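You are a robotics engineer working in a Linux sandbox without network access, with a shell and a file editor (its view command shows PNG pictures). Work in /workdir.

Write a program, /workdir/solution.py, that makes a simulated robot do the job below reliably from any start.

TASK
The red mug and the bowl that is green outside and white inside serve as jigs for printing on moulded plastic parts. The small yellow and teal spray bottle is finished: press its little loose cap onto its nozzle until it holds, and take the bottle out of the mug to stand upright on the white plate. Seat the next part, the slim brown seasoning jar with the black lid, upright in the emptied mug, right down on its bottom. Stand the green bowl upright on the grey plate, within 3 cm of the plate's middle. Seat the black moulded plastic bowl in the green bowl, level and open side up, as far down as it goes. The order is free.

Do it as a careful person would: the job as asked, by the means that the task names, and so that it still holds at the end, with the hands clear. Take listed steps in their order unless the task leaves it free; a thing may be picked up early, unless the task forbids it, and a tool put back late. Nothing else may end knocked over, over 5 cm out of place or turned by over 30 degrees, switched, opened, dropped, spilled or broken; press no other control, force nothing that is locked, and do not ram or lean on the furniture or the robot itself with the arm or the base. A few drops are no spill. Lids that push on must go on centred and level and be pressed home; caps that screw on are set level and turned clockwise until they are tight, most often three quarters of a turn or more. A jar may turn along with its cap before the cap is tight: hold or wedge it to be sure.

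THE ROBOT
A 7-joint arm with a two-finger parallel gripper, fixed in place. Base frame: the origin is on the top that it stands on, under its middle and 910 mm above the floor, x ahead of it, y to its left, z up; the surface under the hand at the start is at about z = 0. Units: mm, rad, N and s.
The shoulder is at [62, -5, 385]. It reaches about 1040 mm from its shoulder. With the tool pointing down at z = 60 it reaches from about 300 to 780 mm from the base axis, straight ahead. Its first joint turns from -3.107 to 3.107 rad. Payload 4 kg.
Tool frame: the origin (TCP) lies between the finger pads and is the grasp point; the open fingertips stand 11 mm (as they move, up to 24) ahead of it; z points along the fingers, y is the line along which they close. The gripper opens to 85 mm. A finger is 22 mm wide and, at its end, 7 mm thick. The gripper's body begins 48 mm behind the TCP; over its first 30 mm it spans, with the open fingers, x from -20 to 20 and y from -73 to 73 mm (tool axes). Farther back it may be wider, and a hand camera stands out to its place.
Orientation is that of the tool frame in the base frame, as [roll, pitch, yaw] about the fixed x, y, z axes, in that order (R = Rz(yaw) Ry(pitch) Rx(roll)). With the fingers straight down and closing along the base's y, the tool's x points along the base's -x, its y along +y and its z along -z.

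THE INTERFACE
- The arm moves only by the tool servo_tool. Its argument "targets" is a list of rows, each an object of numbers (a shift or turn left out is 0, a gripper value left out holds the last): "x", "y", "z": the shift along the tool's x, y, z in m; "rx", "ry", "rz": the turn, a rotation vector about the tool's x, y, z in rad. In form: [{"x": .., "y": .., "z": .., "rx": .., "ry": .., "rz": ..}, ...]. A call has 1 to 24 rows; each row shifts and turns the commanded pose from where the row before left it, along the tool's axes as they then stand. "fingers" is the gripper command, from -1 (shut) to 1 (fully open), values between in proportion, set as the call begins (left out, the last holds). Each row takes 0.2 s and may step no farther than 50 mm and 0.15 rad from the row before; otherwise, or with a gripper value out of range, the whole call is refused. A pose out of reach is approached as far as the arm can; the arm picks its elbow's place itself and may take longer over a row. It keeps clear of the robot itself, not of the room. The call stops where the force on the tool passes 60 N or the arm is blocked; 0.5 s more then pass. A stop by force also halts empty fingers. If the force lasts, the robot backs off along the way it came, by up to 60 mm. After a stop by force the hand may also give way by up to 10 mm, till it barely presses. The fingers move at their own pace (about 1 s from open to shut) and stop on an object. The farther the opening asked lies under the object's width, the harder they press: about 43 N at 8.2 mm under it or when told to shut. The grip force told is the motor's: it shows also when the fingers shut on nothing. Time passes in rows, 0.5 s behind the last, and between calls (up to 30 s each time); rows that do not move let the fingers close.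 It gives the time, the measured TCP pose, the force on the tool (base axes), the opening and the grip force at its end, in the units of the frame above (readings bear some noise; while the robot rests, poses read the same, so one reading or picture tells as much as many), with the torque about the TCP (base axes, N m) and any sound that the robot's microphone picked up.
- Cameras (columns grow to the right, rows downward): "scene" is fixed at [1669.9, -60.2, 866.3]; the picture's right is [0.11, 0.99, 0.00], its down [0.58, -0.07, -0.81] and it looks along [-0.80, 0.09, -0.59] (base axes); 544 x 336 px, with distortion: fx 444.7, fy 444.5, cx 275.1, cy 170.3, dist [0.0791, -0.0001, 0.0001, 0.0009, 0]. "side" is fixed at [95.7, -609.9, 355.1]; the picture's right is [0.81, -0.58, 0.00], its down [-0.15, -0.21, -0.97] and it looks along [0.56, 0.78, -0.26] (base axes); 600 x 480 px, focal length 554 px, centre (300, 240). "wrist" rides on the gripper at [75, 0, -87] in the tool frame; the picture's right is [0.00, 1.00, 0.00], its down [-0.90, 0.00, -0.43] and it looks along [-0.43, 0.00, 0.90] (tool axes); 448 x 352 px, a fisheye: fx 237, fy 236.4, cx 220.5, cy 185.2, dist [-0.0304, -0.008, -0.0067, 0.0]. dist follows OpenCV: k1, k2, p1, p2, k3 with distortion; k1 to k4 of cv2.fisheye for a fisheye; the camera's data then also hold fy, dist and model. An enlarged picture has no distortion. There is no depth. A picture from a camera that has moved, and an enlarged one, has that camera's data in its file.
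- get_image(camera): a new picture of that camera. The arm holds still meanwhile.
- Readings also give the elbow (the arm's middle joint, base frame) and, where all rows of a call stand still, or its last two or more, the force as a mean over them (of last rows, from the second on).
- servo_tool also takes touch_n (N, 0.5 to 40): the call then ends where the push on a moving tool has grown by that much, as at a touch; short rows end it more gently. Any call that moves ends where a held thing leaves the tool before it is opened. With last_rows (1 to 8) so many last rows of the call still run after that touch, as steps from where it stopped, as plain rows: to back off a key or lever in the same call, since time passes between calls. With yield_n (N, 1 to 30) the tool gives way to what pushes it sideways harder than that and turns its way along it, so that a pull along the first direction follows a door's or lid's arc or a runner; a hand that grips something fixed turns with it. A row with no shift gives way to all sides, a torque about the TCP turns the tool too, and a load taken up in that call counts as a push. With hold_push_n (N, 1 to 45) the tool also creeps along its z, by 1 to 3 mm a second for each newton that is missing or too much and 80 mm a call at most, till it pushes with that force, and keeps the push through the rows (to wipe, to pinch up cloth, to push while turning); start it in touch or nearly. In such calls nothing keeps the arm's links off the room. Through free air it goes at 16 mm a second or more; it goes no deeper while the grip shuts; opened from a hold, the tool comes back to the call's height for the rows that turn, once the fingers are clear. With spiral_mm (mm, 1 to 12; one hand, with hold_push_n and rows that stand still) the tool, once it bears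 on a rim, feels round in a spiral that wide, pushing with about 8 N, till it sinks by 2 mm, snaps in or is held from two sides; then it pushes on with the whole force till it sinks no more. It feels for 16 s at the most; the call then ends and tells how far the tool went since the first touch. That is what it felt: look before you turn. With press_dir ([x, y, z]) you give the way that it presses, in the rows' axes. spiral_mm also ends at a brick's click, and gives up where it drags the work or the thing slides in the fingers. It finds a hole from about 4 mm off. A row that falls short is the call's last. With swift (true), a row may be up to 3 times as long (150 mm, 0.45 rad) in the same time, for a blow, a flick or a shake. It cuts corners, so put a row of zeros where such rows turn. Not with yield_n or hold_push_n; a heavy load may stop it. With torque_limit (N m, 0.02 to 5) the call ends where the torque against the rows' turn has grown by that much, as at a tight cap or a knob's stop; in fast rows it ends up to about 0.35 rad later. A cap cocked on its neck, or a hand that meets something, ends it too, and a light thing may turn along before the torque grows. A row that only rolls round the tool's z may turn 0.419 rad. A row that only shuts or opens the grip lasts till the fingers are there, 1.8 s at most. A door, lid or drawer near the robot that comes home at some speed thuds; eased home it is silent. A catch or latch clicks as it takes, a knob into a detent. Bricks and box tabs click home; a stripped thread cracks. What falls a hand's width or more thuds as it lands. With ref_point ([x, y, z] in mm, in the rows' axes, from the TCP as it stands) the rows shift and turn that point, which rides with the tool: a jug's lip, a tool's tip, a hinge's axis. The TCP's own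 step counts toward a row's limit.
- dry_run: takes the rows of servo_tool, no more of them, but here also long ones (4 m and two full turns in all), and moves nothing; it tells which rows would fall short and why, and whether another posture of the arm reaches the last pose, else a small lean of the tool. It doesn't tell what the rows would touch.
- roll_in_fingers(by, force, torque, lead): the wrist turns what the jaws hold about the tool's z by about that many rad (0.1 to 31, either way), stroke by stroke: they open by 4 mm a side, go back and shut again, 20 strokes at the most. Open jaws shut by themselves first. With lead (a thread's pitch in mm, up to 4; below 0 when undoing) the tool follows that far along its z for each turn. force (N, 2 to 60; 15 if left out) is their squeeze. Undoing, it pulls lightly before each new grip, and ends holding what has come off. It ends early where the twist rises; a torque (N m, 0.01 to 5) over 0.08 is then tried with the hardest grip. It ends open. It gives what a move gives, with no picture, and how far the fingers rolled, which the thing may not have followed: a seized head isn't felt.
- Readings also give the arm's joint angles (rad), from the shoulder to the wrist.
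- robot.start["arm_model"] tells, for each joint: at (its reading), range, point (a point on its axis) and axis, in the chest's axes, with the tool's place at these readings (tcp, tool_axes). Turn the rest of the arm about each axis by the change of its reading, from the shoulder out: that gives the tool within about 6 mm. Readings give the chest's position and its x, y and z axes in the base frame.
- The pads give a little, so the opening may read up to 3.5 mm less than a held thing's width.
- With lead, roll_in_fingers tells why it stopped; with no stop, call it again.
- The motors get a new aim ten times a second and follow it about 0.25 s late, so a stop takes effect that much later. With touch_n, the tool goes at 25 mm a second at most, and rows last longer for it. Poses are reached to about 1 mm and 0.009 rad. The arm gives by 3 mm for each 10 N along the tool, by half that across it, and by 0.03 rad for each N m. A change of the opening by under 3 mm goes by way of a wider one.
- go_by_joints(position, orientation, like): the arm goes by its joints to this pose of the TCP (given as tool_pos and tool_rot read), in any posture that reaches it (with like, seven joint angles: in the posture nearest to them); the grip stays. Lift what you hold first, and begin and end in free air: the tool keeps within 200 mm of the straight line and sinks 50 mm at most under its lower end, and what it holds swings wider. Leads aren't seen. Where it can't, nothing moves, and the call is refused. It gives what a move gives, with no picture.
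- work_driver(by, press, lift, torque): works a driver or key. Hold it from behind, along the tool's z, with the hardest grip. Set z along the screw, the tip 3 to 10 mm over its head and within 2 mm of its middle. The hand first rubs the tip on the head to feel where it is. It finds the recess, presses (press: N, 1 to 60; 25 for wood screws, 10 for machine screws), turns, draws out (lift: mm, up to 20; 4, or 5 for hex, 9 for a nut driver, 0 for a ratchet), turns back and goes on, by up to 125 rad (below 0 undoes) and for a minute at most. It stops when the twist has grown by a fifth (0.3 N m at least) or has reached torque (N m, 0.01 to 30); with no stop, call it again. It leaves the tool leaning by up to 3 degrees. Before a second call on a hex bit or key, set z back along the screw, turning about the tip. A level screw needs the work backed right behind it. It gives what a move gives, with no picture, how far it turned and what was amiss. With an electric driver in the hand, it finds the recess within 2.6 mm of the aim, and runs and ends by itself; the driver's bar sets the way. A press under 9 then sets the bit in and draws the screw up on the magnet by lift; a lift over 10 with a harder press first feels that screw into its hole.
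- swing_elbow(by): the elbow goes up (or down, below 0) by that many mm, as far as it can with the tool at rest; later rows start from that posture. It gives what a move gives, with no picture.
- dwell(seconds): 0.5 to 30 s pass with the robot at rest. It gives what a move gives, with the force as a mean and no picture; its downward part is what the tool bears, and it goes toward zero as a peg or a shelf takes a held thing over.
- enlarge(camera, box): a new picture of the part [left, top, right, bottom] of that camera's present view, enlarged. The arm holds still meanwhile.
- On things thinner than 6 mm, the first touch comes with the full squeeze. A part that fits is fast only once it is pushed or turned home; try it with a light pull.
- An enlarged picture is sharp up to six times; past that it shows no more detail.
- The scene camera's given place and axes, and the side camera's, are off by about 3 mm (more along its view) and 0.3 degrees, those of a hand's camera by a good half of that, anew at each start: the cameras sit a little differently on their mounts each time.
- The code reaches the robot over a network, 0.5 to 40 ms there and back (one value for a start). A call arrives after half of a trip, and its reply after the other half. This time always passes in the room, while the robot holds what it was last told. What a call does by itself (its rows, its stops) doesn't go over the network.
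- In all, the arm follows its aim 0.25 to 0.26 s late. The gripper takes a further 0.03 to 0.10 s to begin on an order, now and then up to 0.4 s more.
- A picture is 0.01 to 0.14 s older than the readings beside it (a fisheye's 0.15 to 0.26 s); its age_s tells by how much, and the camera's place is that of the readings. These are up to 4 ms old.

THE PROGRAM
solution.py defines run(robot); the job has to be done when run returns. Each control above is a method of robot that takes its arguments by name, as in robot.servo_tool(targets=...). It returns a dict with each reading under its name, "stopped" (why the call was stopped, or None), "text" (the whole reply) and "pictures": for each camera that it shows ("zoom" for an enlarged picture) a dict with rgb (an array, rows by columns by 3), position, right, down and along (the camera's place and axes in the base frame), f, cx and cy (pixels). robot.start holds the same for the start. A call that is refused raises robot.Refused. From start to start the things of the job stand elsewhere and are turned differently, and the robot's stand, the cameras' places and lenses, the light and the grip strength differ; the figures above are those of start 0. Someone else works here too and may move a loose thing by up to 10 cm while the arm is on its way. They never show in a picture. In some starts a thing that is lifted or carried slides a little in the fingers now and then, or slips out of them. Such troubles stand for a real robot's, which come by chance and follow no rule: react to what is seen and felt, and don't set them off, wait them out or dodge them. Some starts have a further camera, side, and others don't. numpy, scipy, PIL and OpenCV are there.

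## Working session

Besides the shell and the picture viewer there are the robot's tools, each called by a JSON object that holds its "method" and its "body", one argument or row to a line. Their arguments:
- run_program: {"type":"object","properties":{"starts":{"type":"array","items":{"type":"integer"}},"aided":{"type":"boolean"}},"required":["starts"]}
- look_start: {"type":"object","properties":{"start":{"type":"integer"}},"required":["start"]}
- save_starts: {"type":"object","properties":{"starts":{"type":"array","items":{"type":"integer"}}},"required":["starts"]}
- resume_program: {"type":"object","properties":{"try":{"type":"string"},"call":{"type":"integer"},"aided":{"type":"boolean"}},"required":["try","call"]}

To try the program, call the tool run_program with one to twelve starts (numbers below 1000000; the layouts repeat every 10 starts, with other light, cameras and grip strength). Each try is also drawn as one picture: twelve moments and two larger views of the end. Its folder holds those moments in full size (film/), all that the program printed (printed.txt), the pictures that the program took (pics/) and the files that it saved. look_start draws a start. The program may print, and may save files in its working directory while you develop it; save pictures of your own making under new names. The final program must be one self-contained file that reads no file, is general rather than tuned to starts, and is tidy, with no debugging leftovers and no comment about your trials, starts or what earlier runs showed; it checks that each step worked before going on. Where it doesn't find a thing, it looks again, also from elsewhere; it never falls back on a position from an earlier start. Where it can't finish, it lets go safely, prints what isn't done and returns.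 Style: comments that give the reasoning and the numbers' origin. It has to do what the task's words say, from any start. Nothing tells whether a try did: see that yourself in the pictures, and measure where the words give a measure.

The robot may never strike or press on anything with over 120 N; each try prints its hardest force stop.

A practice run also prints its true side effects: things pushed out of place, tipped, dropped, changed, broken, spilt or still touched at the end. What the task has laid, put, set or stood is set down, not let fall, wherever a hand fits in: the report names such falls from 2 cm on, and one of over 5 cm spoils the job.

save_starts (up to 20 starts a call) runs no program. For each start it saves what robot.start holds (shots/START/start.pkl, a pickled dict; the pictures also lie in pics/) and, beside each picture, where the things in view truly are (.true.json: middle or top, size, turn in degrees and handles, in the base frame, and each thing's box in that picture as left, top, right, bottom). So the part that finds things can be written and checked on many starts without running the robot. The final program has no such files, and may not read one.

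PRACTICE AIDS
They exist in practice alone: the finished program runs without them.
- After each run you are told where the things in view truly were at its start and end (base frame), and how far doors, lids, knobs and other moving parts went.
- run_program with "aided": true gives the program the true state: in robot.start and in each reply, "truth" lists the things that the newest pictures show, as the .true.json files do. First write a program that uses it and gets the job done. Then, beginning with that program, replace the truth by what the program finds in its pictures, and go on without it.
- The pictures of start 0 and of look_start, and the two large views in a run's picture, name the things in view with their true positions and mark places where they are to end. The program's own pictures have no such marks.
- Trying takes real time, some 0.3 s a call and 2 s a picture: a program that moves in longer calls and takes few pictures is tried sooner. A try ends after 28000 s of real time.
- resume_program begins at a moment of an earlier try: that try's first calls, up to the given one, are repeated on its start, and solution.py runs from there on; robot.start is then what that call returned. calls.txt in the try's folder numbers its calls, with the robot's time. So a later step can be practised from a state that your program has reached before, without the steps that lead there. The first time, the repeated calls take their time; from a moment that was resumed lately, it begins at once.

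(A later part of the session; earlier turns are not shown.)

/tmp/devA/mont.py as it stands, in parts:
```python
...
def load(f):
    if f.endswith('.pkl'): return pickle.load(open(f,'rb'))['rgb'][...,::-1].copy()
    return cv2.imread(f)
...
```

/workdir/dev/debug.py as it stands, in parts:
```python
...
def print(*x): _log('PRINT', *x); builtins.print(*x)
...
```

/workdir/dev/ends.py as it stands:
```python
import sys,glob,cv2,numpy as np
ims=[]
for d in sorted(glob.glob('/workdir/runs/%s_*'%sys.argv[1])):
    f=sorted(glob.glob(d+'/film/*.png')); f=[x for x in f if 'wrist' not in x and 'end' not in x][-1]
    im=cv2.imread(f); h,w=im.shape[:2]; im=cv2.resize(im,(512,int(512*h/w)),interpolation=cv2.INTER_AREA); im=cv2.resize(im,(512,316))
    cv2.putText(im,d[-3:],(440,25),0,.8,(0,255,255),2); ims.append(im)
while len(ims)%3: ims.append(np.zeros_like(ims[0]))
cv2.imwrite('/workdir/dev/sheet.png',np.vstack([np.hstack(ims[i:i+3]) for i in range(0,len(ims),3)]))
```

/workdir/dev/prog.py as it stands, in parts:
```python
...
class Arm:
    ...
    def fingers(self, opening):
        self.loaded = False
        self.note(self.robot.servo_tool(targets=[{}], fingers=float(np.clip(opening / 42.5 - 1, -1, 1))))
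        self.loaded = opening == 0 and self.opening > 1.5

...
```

```bash
cd /workdir && python3 dev/ends.py 053; for s in 261 263 266; do grep -n -i "left the tool" -B1 runs/053_start$s/calls.txt | cut -c1-200 | head -3; done
```

```text
(no output)
```

View /workdir/dev/sheet.png

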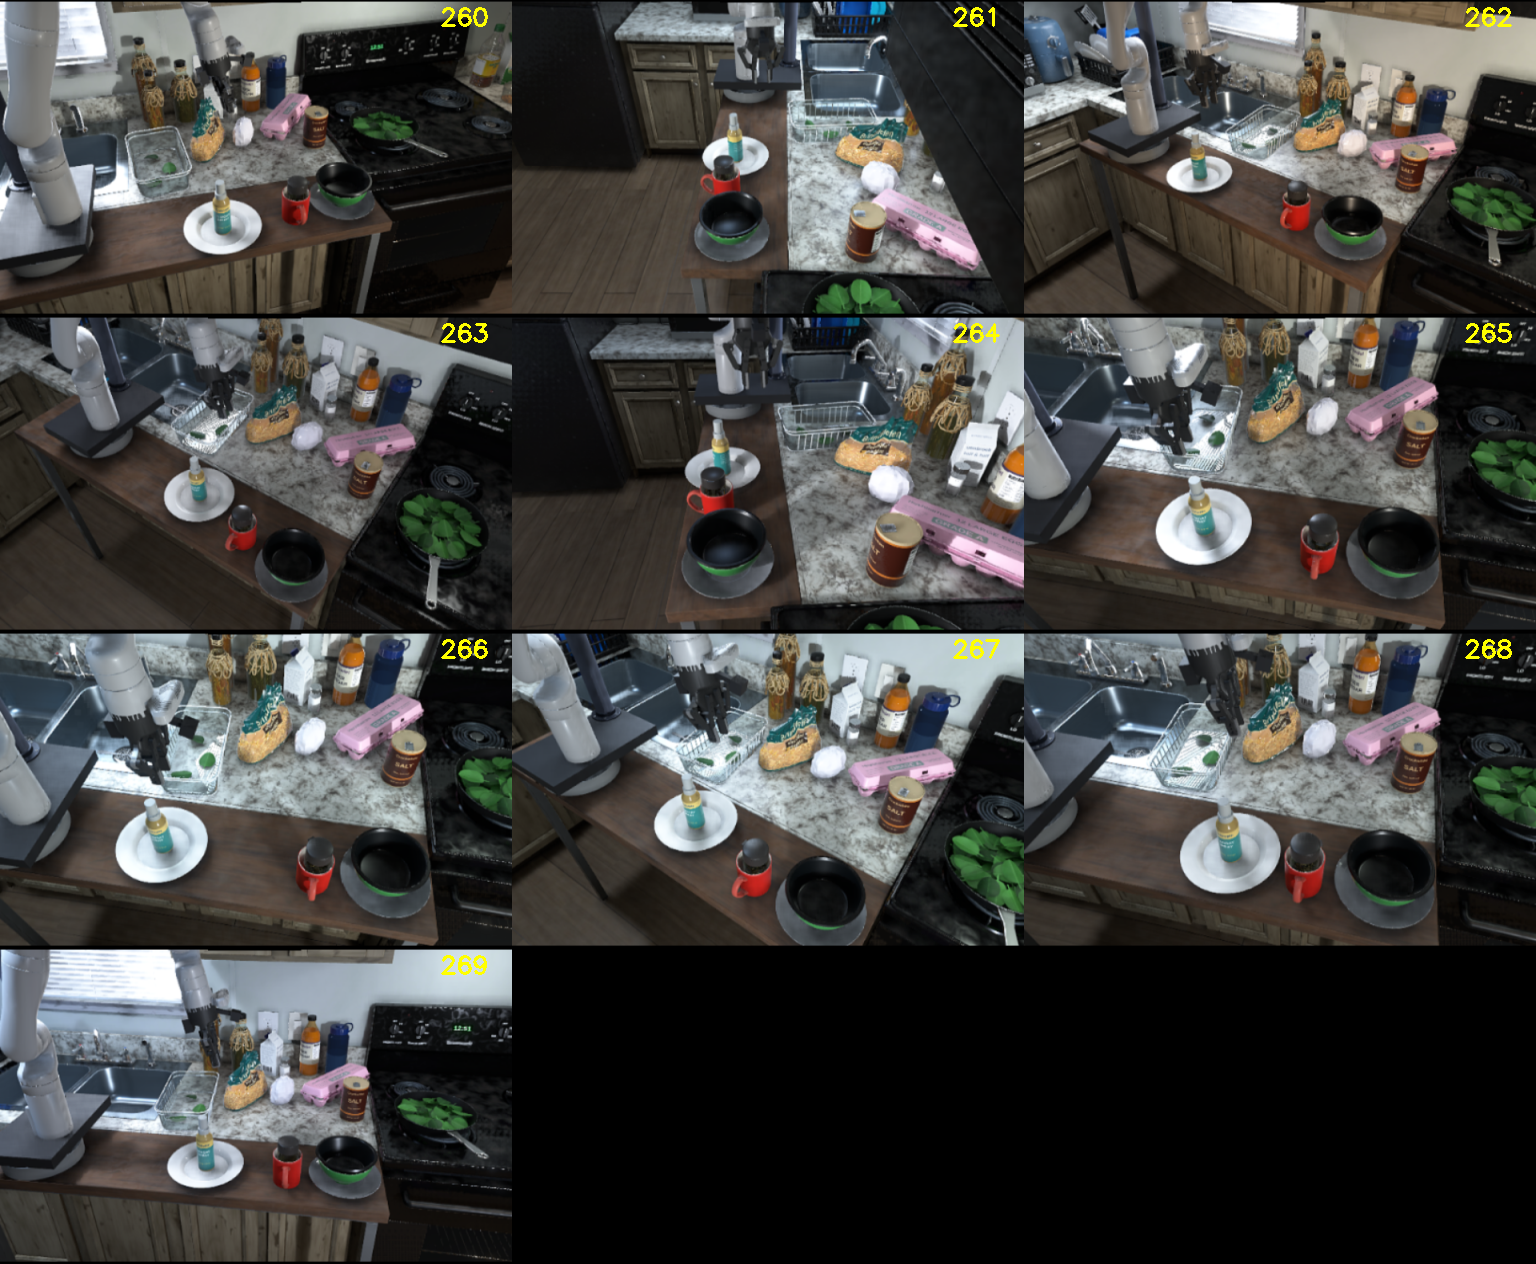

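```bash
cd /workdir && sed -n '30,33p' runs/053_start261/calls.txt | cut -c1-220; cat > dev/grips.sh <<'E'
#!/bin/sh
# order of grips in a clean run, told by the opening asked before each shut
for d in /workdir/runs/$1*; do echo "$(basename $d): $(grep -o 'fingers[^,}]*' $d/calls.txt | sed 's/fingers["=: ]*//' | awk '{if($1+0==-1){printf "%s ", n[sprintf("%.2f",p)]} p=$1} BEGIN{n["0.18"]="cap";n["0.36"]="bottle";n["1.00"]="jar";n["-0.15"]="green";n["-0.29"]="black"}')"; done
E
sh dev/grips.sh 053
```

```text
30 49.5 s enlarge
31 50.9 s servo_tool
32 54.9 s servo_tool
33 58.7 s servo_tool
053_start260: 
053_start261: 
053_start262: 
053_start263: 
053_start264: 
053_start265: 
053_start266: 
053_start267: 
053_start268: 
053_start269: 
```

{"method": "run_program", "body": {
  "starts": [270,271,272,273,274,275,276,277,278,279]
}}

```text
start 270: the program ran to its end; ended at 279 s after 228 calls; force stops 0; side effects: none; picture: runs/054_start270/film.png
truly, at the start (base frame, mm): throat spray bottle middle [680.0, -70.0, 83.0], turned 0.0 degrees; small serving plate middle [464.0, -74.0, 13.0], turned 4.0 degrees; seasoning jar middle [582.0, 88.0, 63.0], turned 87.0 degrees; mug middle [680.0, -88.0, 48.0], turned -90.0 degrees; cereal bowl middle [850.0, 150.0, 34.0], turned 0.0 degrees; side plate middle [840.0, -40.0, 10.0], turned 0.0 degrees; black plastic bowl middle [712.0, 257.0, 30.0], turned 0.0 degrees; seasoning jar flip lid middle [582.0, 88.0, 130.0], turned to -0.0 degrees (shut 0.0, open 150.0); clear salad tub middle [310.0, 267.0, 43.0], turned 95.0 degrees; spinach leaf middle [340.0, 263.0, 8.0], turned 90.0 degrees; spinach leaf middle [278.0, 196.0, 9.0], turned 21.0 degrees; bag of shredded cheese middle [494.0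, 388.0, 54.0]; spinach leaf middle [288.0, 348.0, 9.0], turned 160.0 degrees
truly, at the end (base frame, mm): throat spray bottle middle [465.0, -72.0, 82.0], turned -1.0 degrees; small serving plate middle [464.0, -74.0, 13.0], turned 4.0 degrees; seasoning jar middle [681.0, -71.0, 70.0], turned 67.0 degrees; mug middle [680.0, -88.0, 48.0], turned -90.0 degrees; cereal bowl middle [841.0, -38.0, 40.0], turned -50.0 degrees; side plate middle [840.0, -40.0, 10.0], turned 0.0 degrees; black plastic bowl middle [841.0, -38.0, 64.0], turned -60.0 degrees; lid middle [465.0, -72.0, 166.0], turned -117.0 degrees; seasoning jar flip lid middle [682.0, -71.0, 137.0], turned to 0.0 degrees (shut 0.0, open 150.0); spinach leaf middle [340.0, 263.0, 8.0], turned 90.0 degrees; clear salad tub middle [310.0, 267.0, 43.0], turned 95.0 degrees; bag of shredded cheese middle [494.0, 388.0, 54.0]; spinach leaf middle [278.0, 196.0, 9.0], turned 21.0 degrees; crumpled clear bag middle [628.0, 387.0, 41.0]
truly, parts that move: seasoning jar flip lid turns from 0 (shut) to 150 (open) degrees: -0 at the start, -0 to 0.1 on the way, 0 at the end; salt canister spout turns from 0 (shut) to 60 (open) degrees: -0 at the start, -0 to -0 on the way, -0 at the end; egg carton lid turns from 0 (shut) to 165 (open) degrees: 6.9 at the start, 6.9 to 6.9 on the way, 6.9 at the end

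start 271: the program ran to its end; ended at 260 s after 219 calls; force stops 0; side effects: none; picture: runs/054_start271/film.png
truly, at the start (base frame, mm): throat spray bottle middle [680.0, -20.0, 83.0], turned 0.0 degrees; small serving plate middle [499.0, -11.0, 13.0], turned -99.0 degrees; seasoning jar middle [528.0, 200.0, 63.0], turned -132.0 degrees; mug middle [680.0, -38.0, 48.0], turned -90.0 degrees; cereal bowl middle [850.0, 200.0, 34.0], turned 0.0 degrees; side plate middle [840.0, 10.0, 10.0], turned 0.0 degrees; black plastic bowl middle [712.0, 307.0, 30.0], turned 0.0 degrees; seasoning jar flip lid middle [528.0, 200.0, 130.0], turned to -0.0 degrees (shut 0.0, open 150.0); lid middle [670.0, 100.0, 16.0], turned 0.0 degrees; spinach leaf middle [278.0, 246.0, 9.0], turned 21.0 degrees; clear salad tub middle [310.0, 317.0, 43.0], turned 95.0 degrees; spinach leaf middle [340.0, 313.0, 8.0], turned 90.0 degrees
truly, at the end (base frame, mm): throat spray bottle middle [498.0, -11.0, 82.0], turned 0.0 degrees; small serving plate middle [499.0, -11.0, 13.0], turned -99.0 degrees; seasoning jar middle [682.0, -22.0, 70.0], turned 118.0 degrees; mug middle [680.0, -38.0, 48.0], turned -90.0 degrees; cereal bowl middle [839.0, 12.0, 40.0], turned -51.0 degrees; side plate middle [840.0, 10.0, 10.0], turned 0.0 degrees; black plastic bowl middle [839.0, 12.0, 64.0], turned -59.0 degrees; lid middle [498.0, -11.0, 166.0], turned -79.0 degrees; seasoning jar flip lid middle [683.0, -21.0, 137.0], turned to -0.0 degrees (shut 0.0, open 150.0); spinach leaf middle [278.0, 246.0, 9.0], turned 21.0 degrees; spinach leaf middle [340.0, 313.0, 8.0], turned 90.0 degrees; clear salad tub middle [310.0, 317.0, 43.0], turned 95.0 degrees
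truly, parts that move: seasoning jar flip lid turns from 0 (shut) to 150 (open) degrees: -0 at the start, -0 to -0 on the way, -0 at the end; salt canister spout turns from 0 (shut) to 60 (open) degrees: -0 at the start, -0 to -0 on the way, -0 at the end; egg carton lid turns from 0 (shut) to 165 (open) degrees: 6.9 at the start, 6.9 to 6.9 on the way, 6.9 at the end

start 272: the program ran to its end; ended at 282 s after 217 calls; force stops 0; side effects: none; picture: runs/054_start272/film.png
truly, at the start (base frame, mm): throat spray bottle middle [730.0, -20.0, 83.0], turned 0.0 degrees; small serving plate middle [335.0, -17.0, 13.0], turned -172.0 degrees; seasoning jar middle [604.0, 231.0, 63.0], turned -104.0 degrees; mug middle [730.0, -38.0, 48.0], turned -90.0 degrees; cereal bowl middle [900.0, 200.0, 34.0], turned 0.0 degrees; side plate middle [890.0, 10.0, 10.0], turned 0.0 degrees; black plastic bowl middle [762.0, 307.0, 30.0], turned 0.0 degrees; clear salad tub middle [360.0, 317.0, 43.0], turned 95.0 degrees; spinach leaf middle [338.0, 398.0, 9.0], turned 160.0 degrees; spinach leaf middle [390.0, 313.0, 8.0], turned 90.0 degrees; short pepper oil bottle middle [369.0, 606.0, 126.0], turned 50.0 degrees; spinach leaf middle [328.0, 246.0, 9.0], turned 21.0 degrees; tall pepper oil bottle middle [354.0, 686.0, 173.0], turned 50.0 degrees; bag of shredded cheese middle [544.0, 438.0, 54.0]; seasoning jar flip lid middle [604.0, 231.0, 130.0], turned to -0.0 degrees (shut 0.0, open 150.0); wide herb oil bottle middle [489.0, 659.0, 129.0], turned 50.0 degrees
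truly, at the end (base frame, mm): throat spray bottle middle [335.0, -17.0, 82.0], turned 0.0 degrees; small serving plate middle [335.0, -17.0, 13.0], turned -171.0 degrees; seasoning jar middle [732.0, -19.0, 70.0], turned -132.0 degrees; mug middle [730.0, -38.0, 48.0], turned -90.0 degrees; cereal bowl middle [892.0, 10.0, 40.0], turned -51.0 degrees; side plate middle [890.0, 10.0, 10.0], turned 0.0 degrees; black plastic bowl middle [892.0, 10.0, 64.0], turned -44.0 degrees; lid middle [335.0, -17.0, 166.0], turned -78.0 degrees; seasoning jar flip lid middle [731.0, -19.0, 137.0], turned to 0.0 degrees (shut 0.0, open 150.0); spinach leaf middle [328.0, 246.0, 9.0], turned 21.0 degrees
truly, parts that move: seasoning jar flip lid turns from 0 (shut) to 150 (open) degrees: -0 at the start, -0 to -0 on the way, 0 at the end; salt canister spout turns from 0 (shut) to 60 (open) degrees: -0 at the start, -0 to -0 on the way, -0 at the end; egg carton lid turns from 0 (shut) to 165 (open) degrees: 6.9 at the start, 6.9 to 6.9 on the way, 6.9 at the end

start 273: the program ran to its end; ended at 264 s after 215 calls; force stops 0; side effects: none; picture: runs/054_start273/film.png
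truly, at the start (base frame, mm): throat spray bottle middle [680.0, -70.0, 83.0], turned 0.0 degrees; small serving plate middle [475.0, -20.0, 13.0], turned -91.0 degrees; seasoning jar middle [542.0, 189.0, 63.0], turned -143.0 degrees; mug middle [680.0, -88.0, 48.0], turned -90.0 degrees; cereal bowl middle [850.0, 150.0, 34.0], turned 0.0 degrees; side plate middle [849.0, -79.0, 10.0], turned 90.0 degrees; black plastic bowl middle [712.0, 257.0, 30.0], turned 0.0 degrees; seasoning jar flip lid middle [542.0, 189.0, 130.0], turned to -0.0 degrees (shut 0.0, open 150.0); bag of shredded cheese middle [494.0, 388.0, 54.0]; clear salad tub middle [310.0, 267.0, 43.0], turned 95.0 degrees; crumpled clear bag middle [628.0, 387.0, 41.0]; spinach leaf middle [340.0, 263.0, 8.0], turned 90.0 degrees; spinach leaf middle [288.0, 348.0, 9.0], turned 160.0 degrees; spinach leaf middle [278.0, 196.0, 9.0], turned 21.0 degrees; short pepper oil bottle middle [319.0, 556.0, 126.0], turned 50.0 degrees; wide herb oil bottle middle [439.0, 609.0, 129.0], turned 50.0 degrees
truly, at the end (base frame, mm): throat spray bottle middle [478.0, -20.0, 82.0], turned 10.0 degrees; small serving plate middle [475.0, -20.0, 13.0], turned -91.0 degrees; seasoning jar middle [683.0, -68.0, 70.0], turned 98.0 degrees; mug middle [680.0, -88.0, 48.0], turned -90.0 degrees; cereal bowl middle [848.0, -76.0, 40.0], turned -61.0 degrees; side plate middle [849.0, -79.0, 10.0], turned 90.0 degrees; black plastic bowl middle [848.0, -76.0, 64.0], turned -66.0 degrees; lid middle [478.0, -20.0, 166.0], turned -80.0 degrees; seasoning jar flip lid middle [684.0, -68.0, 137.0], turned to 0.0 degrees (shut 0.0, open 150.0); spinach leaf middle [340.0, 263.0, 8.0], turned 90.0 degrees; clear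 salad tub middle [310.0, 267.0, 43.0], turned 95.0 degrees; bag of shredded cheese middle [494.0, 388.0, 54.0]; spinach leaf middle [278.0, 196.0, 9.0], turned 21.0 degrees; crumpled clear bag middle [628.0, 387.0, 41.0]
truly, parts that move: seasoning jar flip lid turns from 0 (shut) to 150 (open) degrees: -0 at the start, -0 to -0 on the way, 0 at the end; salt canister spout turns from 0 (shut) to 60 (open) degrees: -0 at the start, -0 to -0 on the way, -0 at the end; egg carton lid turns from 0 (shut) to 165 (open) degrees: 6.9 at the start, 6.9 to 6.9 on the way, 6.9 at the end

start 274: the program ran to its end; ended at 270 s after 228 calls; force stops 0; side effects: none; picture: runs/054_start274/film.png
truly, at the start (base frame, mm): throat spray bottle middle [630.0, -20.0, 83.0], turned 0.0 degrees; small serving plate middle [452.0, -18.0, 13.0], turned -180.0 degrees; seasoning jar middle [500.0, 175.0, 63.0], turned -167.0 degrees; mug middle [630.0, -38.0, 48.0], turned -90.0 degrees; cereal bowl middle [800.0, 200.0, 34.0], turned 0.0 degrees; side plate middle [790.0, 10.0, 10.0], turned 0.0 degrees; black plastic bowl middle [662.0, 307.0, 30.0], turned 0.0 degrees; seasoning jar flip lid middle [500.0, 175.0, 130.0], turned to -0.0 degrees (shut 0.0, open 150.0); lid middle [620.0, 100.0, 16.0], turned 0.0 degrees
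truly, at the end (base frame, mm): throat spray bottle middle [453.0, -18.0, 82.0], turned 0.0 degrees; small serving plate middle [452.0, -18.0, 13.0], turned -180.0 degrees; seasoning jar middle [630.0, -18.0, 70.0], turned 83.0 degrees; mug middle [630.0, -38.0, 48.0], turned -90.0 degrees; cereal bowl middle [784.0, 14.0, 40.0], turned -51.0 degrees; side plate middle [790.0, 10.0, 10.0], turned 0.0 degrees; black plastic bowl middle [784.0, 14.0, 64.0], turned -57.0 degrees; lid middle [453.0, -18.0, 166.0], turned -79.0 degrees; seasoning jar flip lid middle [630.0, -18.0, 137.0], turned to 0.0 degrees (shut 0.0, open 150.0); salt canister spout middle [830.0, 329.0, 137.0], turned to -0.0 degrees (shut 0.0, open 60.0)
truly, parts that move: seasoning jar flip lid turns from 0 (shut) to 150 (open) degrees: -0 at the start, -0 to -0 on the way, 0 at the end; salt canister spout turns from 0 (shut) to 60 (open) degrees: -0 at the start, -0 to -0 on the way, -0 at the end; egg carton lid turns from 0 (shut) to 165 (open) degrees: 6.9 at the start, 6.9 to 6.9 on the way, 6.9 at the end

start 275: the program ran to its end; ended at 320 s after 245 calls; force stops 0; side effects: none; picture: runs/054_start275/film.png
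truly, at the start (base frame, mm): throat spray bottle middle [680.0, -20.0, 83.0], turned 0.0 degrees; small serving plate middle [409.0, 10.0, 13.0], turned 73.0 degrees; seasoning jar middle [503.0, 263.0, 63.0], turned -59.0 degrees; mug middle [680.0, -38.0, 48.0], turned -90.0 degrees; cereal bowl middle [850.0, 200.0, 34.0], turned 0.0 degrees; side plate middle [840.0, 10.0, 10.0], turned 0.0 degrees; black plastic bowl middle [712.0, 307.0, 30.0], turned 0.0 degrees; seasoning jar flip lid middle [503.0, 263.0, 130.0], turned to -0.0 degrees (shut 0.0, open 150.0); lid middle [670.0, 100.0, 16.0], turned 0.0 degrees
truly, at the end (base frame, mm): throat spray bottle middle [409.0, 9.0, 82.0], turned 0.0 degrees; small serving plate middle [409.0, 10.0, 13.0], turned 73.0 degrees; seasoning jar middle [681.0, -19.0, 70.0], turned -89.0 degrees; mug middle [680.0, -38.0, 48.0], turned -90.0 degrees; cereal bowl middle [839.0, 11.0, 40.0], turned -51.0 degrees; side plate middle [840.0, 10.0, 10.0], turned 0.0 degrees; black plastic bowl middle [839.0, 11.0, 64.0], turned -110.0 degrees; lid middle [409.0, 9.0, 166.0], turned -79.0 degrees; seasoning jar flip lid middle [681.0, -19.0, 137.0], turned to 0.0 degrees (shut 0.0, open 150.0); spinach leaf middle [278.0, 246.0, 9.0], turned 21.0 degrees
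truly, parts that move: seasoning jar flip lid turns from 0 (shut) to 150 (open) degrees: -0 at the start, -0 to -0 on the way, 0 at the end; salt canister spout turns from 0 (shut) to 60 (open) degrees: -0 at the start, -0 to -0 on the way, -0 at the end; egg carton lid turns from 0 (shut) to 165 (open) degrees: 6.9 at the start, 6.9 to 6.9 on the way, 6.9 at the end
Trouble: the thing left the fingers

start 276: the program ran to its end; ended at 254 s after 209 calls; force stops 0; side effects: none; picture: runs/054_start276/film.png
truly, at the start (base frame, mm): throat spray bottle middle [730.0, -20.0, 83.0], turned 0.0 degrees; small serving plate middle [361.0, 8.0, 13.0], turned -170.0 degrees; seasoning jar middle [542.0, 266.0, 63.0], turned -110.0 degrees; mug middle [730.0, -38.0, 48.0], turned -90.0 degrees; cereal bowl middle [900.0, 200.0, 34.0], turned 0.0 degrees; side plate middle [890.0, 10.0, 10.0], turned 0.0 degrees; black plastic bowl middle [716.0, 263.0, 30.0], turned 89.0 degrees; seasoning jar flip lid middle [542.0, 266.0, 130.0], turned to -0.0 degrees (shut 0.0, open 150.0); clear salad tub middle [360.0, 317.0, 43.0], turned 95.0 degrees; bag of shredded cheese middle [544.0, 438.0, 54.0]; spinach leaf middle [390.0, 313.0, 8.0], turned 90.0 degrees; spinach leaf middle [328.0, 246.0, 9.0], turned 21.0 degrees; spinach leaf middle [338.0, 398.0, 9.0], turned 160.0 degrees; short pepper oil bottle middle [369.0, 606.0, 126.0], turned 50.0 degrees; crumpled clear bag middle [678.0, 437.0, 41.0]
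truly, at the end (base frame, mm): throat spray bottle middle [362.0, 8.0, 82.0], turned 0.0 degrees; small serving plate middle [361.0, 8.0, 13.0], turned -170.0 degrees; seasoning jar middle [733.0, -18.0, 70.0], turned -137.0 degrees; mug middle [730.0, -38.0, 48.0], turned -90.0 degrees; cereal bowl middle [888.0, 15.0, 40.0], turned -18.0 degrees; side plate middle [890.0, 10.0, 10.0], turned 0.0 degrees; black plastic bowl middle [888.0, 15.0, 64.0], turned 35.0 degrees; lid middle [362.0, 8.0, 166.0], turned -79.0 degrees; seasoning jar flip lid middle [733.0, -18.0, 137.0], turned to -0.0 degrees (shut 0.0, open 150.0); spinach leaf middle [328.0, 246.0, 9.0], turned 21.0 degrees; clear salad tub middle [360.0, 317.0, 43.0], turned 95.0 degrees; spinach leaf middle [390.0, 313.0, 8.0], turned 90.0 degrees
truly, parts that move: seasoning jar flip lid turns from 0 (shut) to 150 (open) degrees: -0 at the start, -0 to -0 on the way, -0 at the end; salt canister spout turns from 0 (shut) to 60 (open) degrees: -0 at the start, -0 to -0 on the way, -0 at the end; egg carton lid turns from 0 (shut) to 165 (open) degrees: 6.9 at the start, 6.9 to 6.9 on the way, 6.9 at the end

start 277: the program ran to its end; ended at 301 s after 231 calls; force stops 0; side effects: none; picture: runs/054_start277/film.png
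truly, at the start (base frame, mm): throat spray bottle middle [680.0, -20.0, 83.0], turned 0.0 degrees; small serving plate middle [442.0, 39.0, 13.0], turned 92.0 degrees; seasoning jar middle [536.0, 235.0, 63.0], turned -150.0 degrees; mug middle [680.0, -38.0, 48.0], turned -90.0 degrees; cereal bowl middle [850.0, 200.0, 34.0], turned 0.0 degrees; side plate middle [840.0, 10.0, 10.0], turned 0.0 degrees; black plastic bowl middle [712.0, 307.0, 30.0], turned 0.0 degrees; seasoning jar flip lid middle [536.0, 235.0, 130.0], turned to -0.0 degrees (shut 0.0, open 150.0); clear salad tub middle [310.0, 317.0, 43.0], turned 95.0 degrees; spinach leaf middle [340.0, 313.0, 8.0], turned 90.0 degrees; spinach leaf middle [278.0, 246.0, 9.0], turned 21.0 degrees; bag of shredded cheese middle [494.0, 438.0, 54.0]; spinach leaf middle [288.0, 398.0, 9.0], turned 160.0 degrees; short pepper oil bottle middle [319.0, 606.0, 126.0], turned 50.0 degrees
truly, at the end (base frame, mm): throat spray bottle middle [443.0, 40.0, 82.0], turned 10.0 degrees; small serving plate middle [442.0, 39.0, 13.0], turned 92.0 degrees; seasoning jar middle [684.0, -19.0, 70.0], turned -89.0 degrees; mug middle [680.0, -38.0, 48.0], turned -90.0 degrees; cereal bowl middle [840.0, 11.0, 40.0], turned -50.0 degrees; side plate middle [840.0, 10.0, 10.0], turned 0.0 degrees; black plastic bowl middle [840.0, 11.0, 64.0], turned -56.0 degrees; lid middle [443.0, 40.0, 166.0], turned -69.0 degrees; seasoning jar flip lid middle [683.0, -19.0, 137.0], turned to -0.0 degrees (shut 0.0, open 150.0); spinach leaf middle [278.0, 246.0, 9.0], turned 21.0 degrees; spinach leaf middle [340.0, 313.0, 8.0], turned 90.0 degrees; clear salad tub middle [310.0, 317.0, 43.0], turned 95.0 degrees
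truly, parts that move: seasoning jar flip lid turns from 0 (shut) to 150 (open) degrees: -0 at the start, -0 to -0 on the way, -0 at the end; salt canister spout turns from 0 (shut) to 60 (open) degrees: -0 at the start, -0 to -0 on the way, -0 at the end; egg carton lid turns from 0 (shut) to 165 (open) degrees: 6.9 at the start, 6.9 to 6.9 on the way, 6.9 at the end

start 278: the program ran to its end; ended at 237 s after 200 calls; force stops 0; side effects: none; picture: runs/054_start278/film.png
truly, at the start (base frame, mm): throat spray bottle middle [680.0, -20.0, 83.0], turned 0.0 degrees; small serving plate middle [510.0, 10.0, 13.0], turned 0.0 degrees; seasoning jar middle [531.0, 176.0, 63.0], turned 128.0 degrees; mug middle [680.0, -38.0, 48.0], turned -90.0 degrees; cereal bowl middle [850.0, 200.0, 34.0], turned 0.0 degrees; side plate middle [840.0, 10.0, 10.0], turned 0.0 degrees; black plastic bowl middle [712.0, 307.0, 30.0], turned 0.0 degrees
truly, at the end (base frame, mm): throat spray bottle middle [512.0, 9.0, 82.0], turned 0.0 degrees; small serving plate middle [510.0, 10.0, 13.0], turned 0.0 degrees; seasoning jar middle [679.0, -18.0, 70.0], turned 108.0 degrees; mug middle [680.0, -38.0, 48.0], turned -90.0 degrees; cereal bowl middle [840.0, 13.0, 40.0], turned -49.0 degrees; side plate middle [840.0, 10.0, 10.0], turned 0.0 degrees; black plastic bowl middle [840.0, 13.0, 64.0], turned -56.0 degrees; lid middle [512.0, 9.0, 166.0], turned -79.0 degrees; seasoning jar flip lid middle [679.0, -18.0, 137.0], turned to 0.0 degrees (shut 0.0, open 150.0); spinach leaf middle [278.0, 246.0, 9.0], turned 21.0 degrees; spinach leaf middle [340.0, 313.0, 8.0], turned 90.0 degrees; clear salad tub middle [310.0, 317.0, 43.0], turned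 95.0 degrees
truly, parts that move: seasoning jar flip lid turns from 0 (shut) to 150 (open) degrees: -0 at the start, -0 to -0 on the way, 0 at the end; salt canister spout turns from 0 (shut) to 60 (open) degrees: -0 at the start, -0 to -0 on the way, -0 at the end; egg carton lid turns from 0 (shut) to 165 (open) degrees: 6.9 at the start, 6.9 to 6.9 on the way, 6.9 at the end

start 279: the program ran to its end; ended at 236 s after 204 calls; force stops 0; side effects: none; picture: runs/054_start279/film.png
truly, at the start (base frame, mm): throat spray bottle middle [730.0, -20.0, 83.0], turned 0.0 degrees; small serving plate middle [494.0, 1.0, 13.0], turned -177.0 degrees; seasoning jar middle [544.0, 177.0, 63.0], turned 126.0 degrees; mug middle [730.0, -38.0, 48.0], turned -90.0 degrees; cereal bowl middle [900.0, 200.0, 34.0], turned 0.0 degrees; side plate middle [890.0, 10.0, 10.0], turned 0.0 degrees; black plastic bowl middle [719.0, 253.0, 30.0], turned 4.0 degrees
truly, at the end (base frame, mm): throat spray bottle middle [494.0, 0.0, 82.0], turned 0.0 degrees; small serving plate middle [494.0, 1.0, 13.0], turned -177.0 degrees; seasoning jar middle [731.0, -20.0, 70.0], turned 106.0 degrees; mug middle [730.0, -38.0, 48.0], turned -90.0 degrees; cereal bowl middle [891.0, 11.0, 40.0], turned -70.0 degrees; side plate middle [890.0, 10.0, 10.0], turned 0.0 degrees; black plastic bowl middle [891.0, 11.0, 64.0], turned -53.0 degrees; lid middle [494.0, 0.0, 166.0], turned -79.0 degrees; seasoning jar flip lid middle [731.0, -20.0, 137.0], turned to 0.0 degrees (shut 0.0, open 150.0); spinach leaf middle [328.0, 246.0, 9.0], turned 21.0 degrees; clear salad tub middle [360.0, 317.0, 43.0], turned 95.0 degrees; spinach leaf middle [390.0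, 313.0, 8.0], turned 90.0 degrees
truly, parts that move: seasoning jar flip lid turns from 0 (shut) to 150 (open) degrees: -0 at the start, -0 to 0.1 on the way, 0 at the end; salt canister spout turns from 0 (shut) to 60 (open) degrees: -0 at the start, -0 to -0 on the way, -0 at the end
```

```bash
cd /workdir; python3 dev/ends.py 054; python3 - <<'E'
import glob,json,cv2,numpy as np
# a mid-run survey follows each slip: show the last picture before it and its first picture
rows=[]
for r in ('053_start261','053_start263','053_start266','054_start275'):
    fs=sorted(f for f in glob.glob('runs/%s/pics/*_wrist.json'%r) if '/000_' not in f)
    P=np.array([json.load(open(f))['position'] for f in fs])
    idx=[i for i in range(1,len(fs)-2) if np.linalg.norm(P[i]-P[0])<12 and np.linalg.norm(P[i+1]-P[1])<12]
    i=idx[0]; print(r,[fs[j][-14:] for j in idx])
    rows.append(np.vstack([cv2.resize(cv2.imread(fs[j][:-4]+'png'),(336,264)) for j in (i-1,i)]))
cv2.imwrite('dev/slips.png',(255*(np.hstack(rows)/255)**.7).astype(np.uint8))
im=cv2.imread('dev/sheet.png'); cv2.imwrite('dev/sheet.png',cv2.resize(im,None,fx=.8,fy=.8,interpolation=cv2.INTER_AREA))
E
```

```text
053_start261 ['179_wrist.json']
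053_start263 ['080_wrist.json']
053_start266 ['077_wrist.json', '288_wrist.json']
054_start275 ['205_wrist.json', '264_wrist.json']
```

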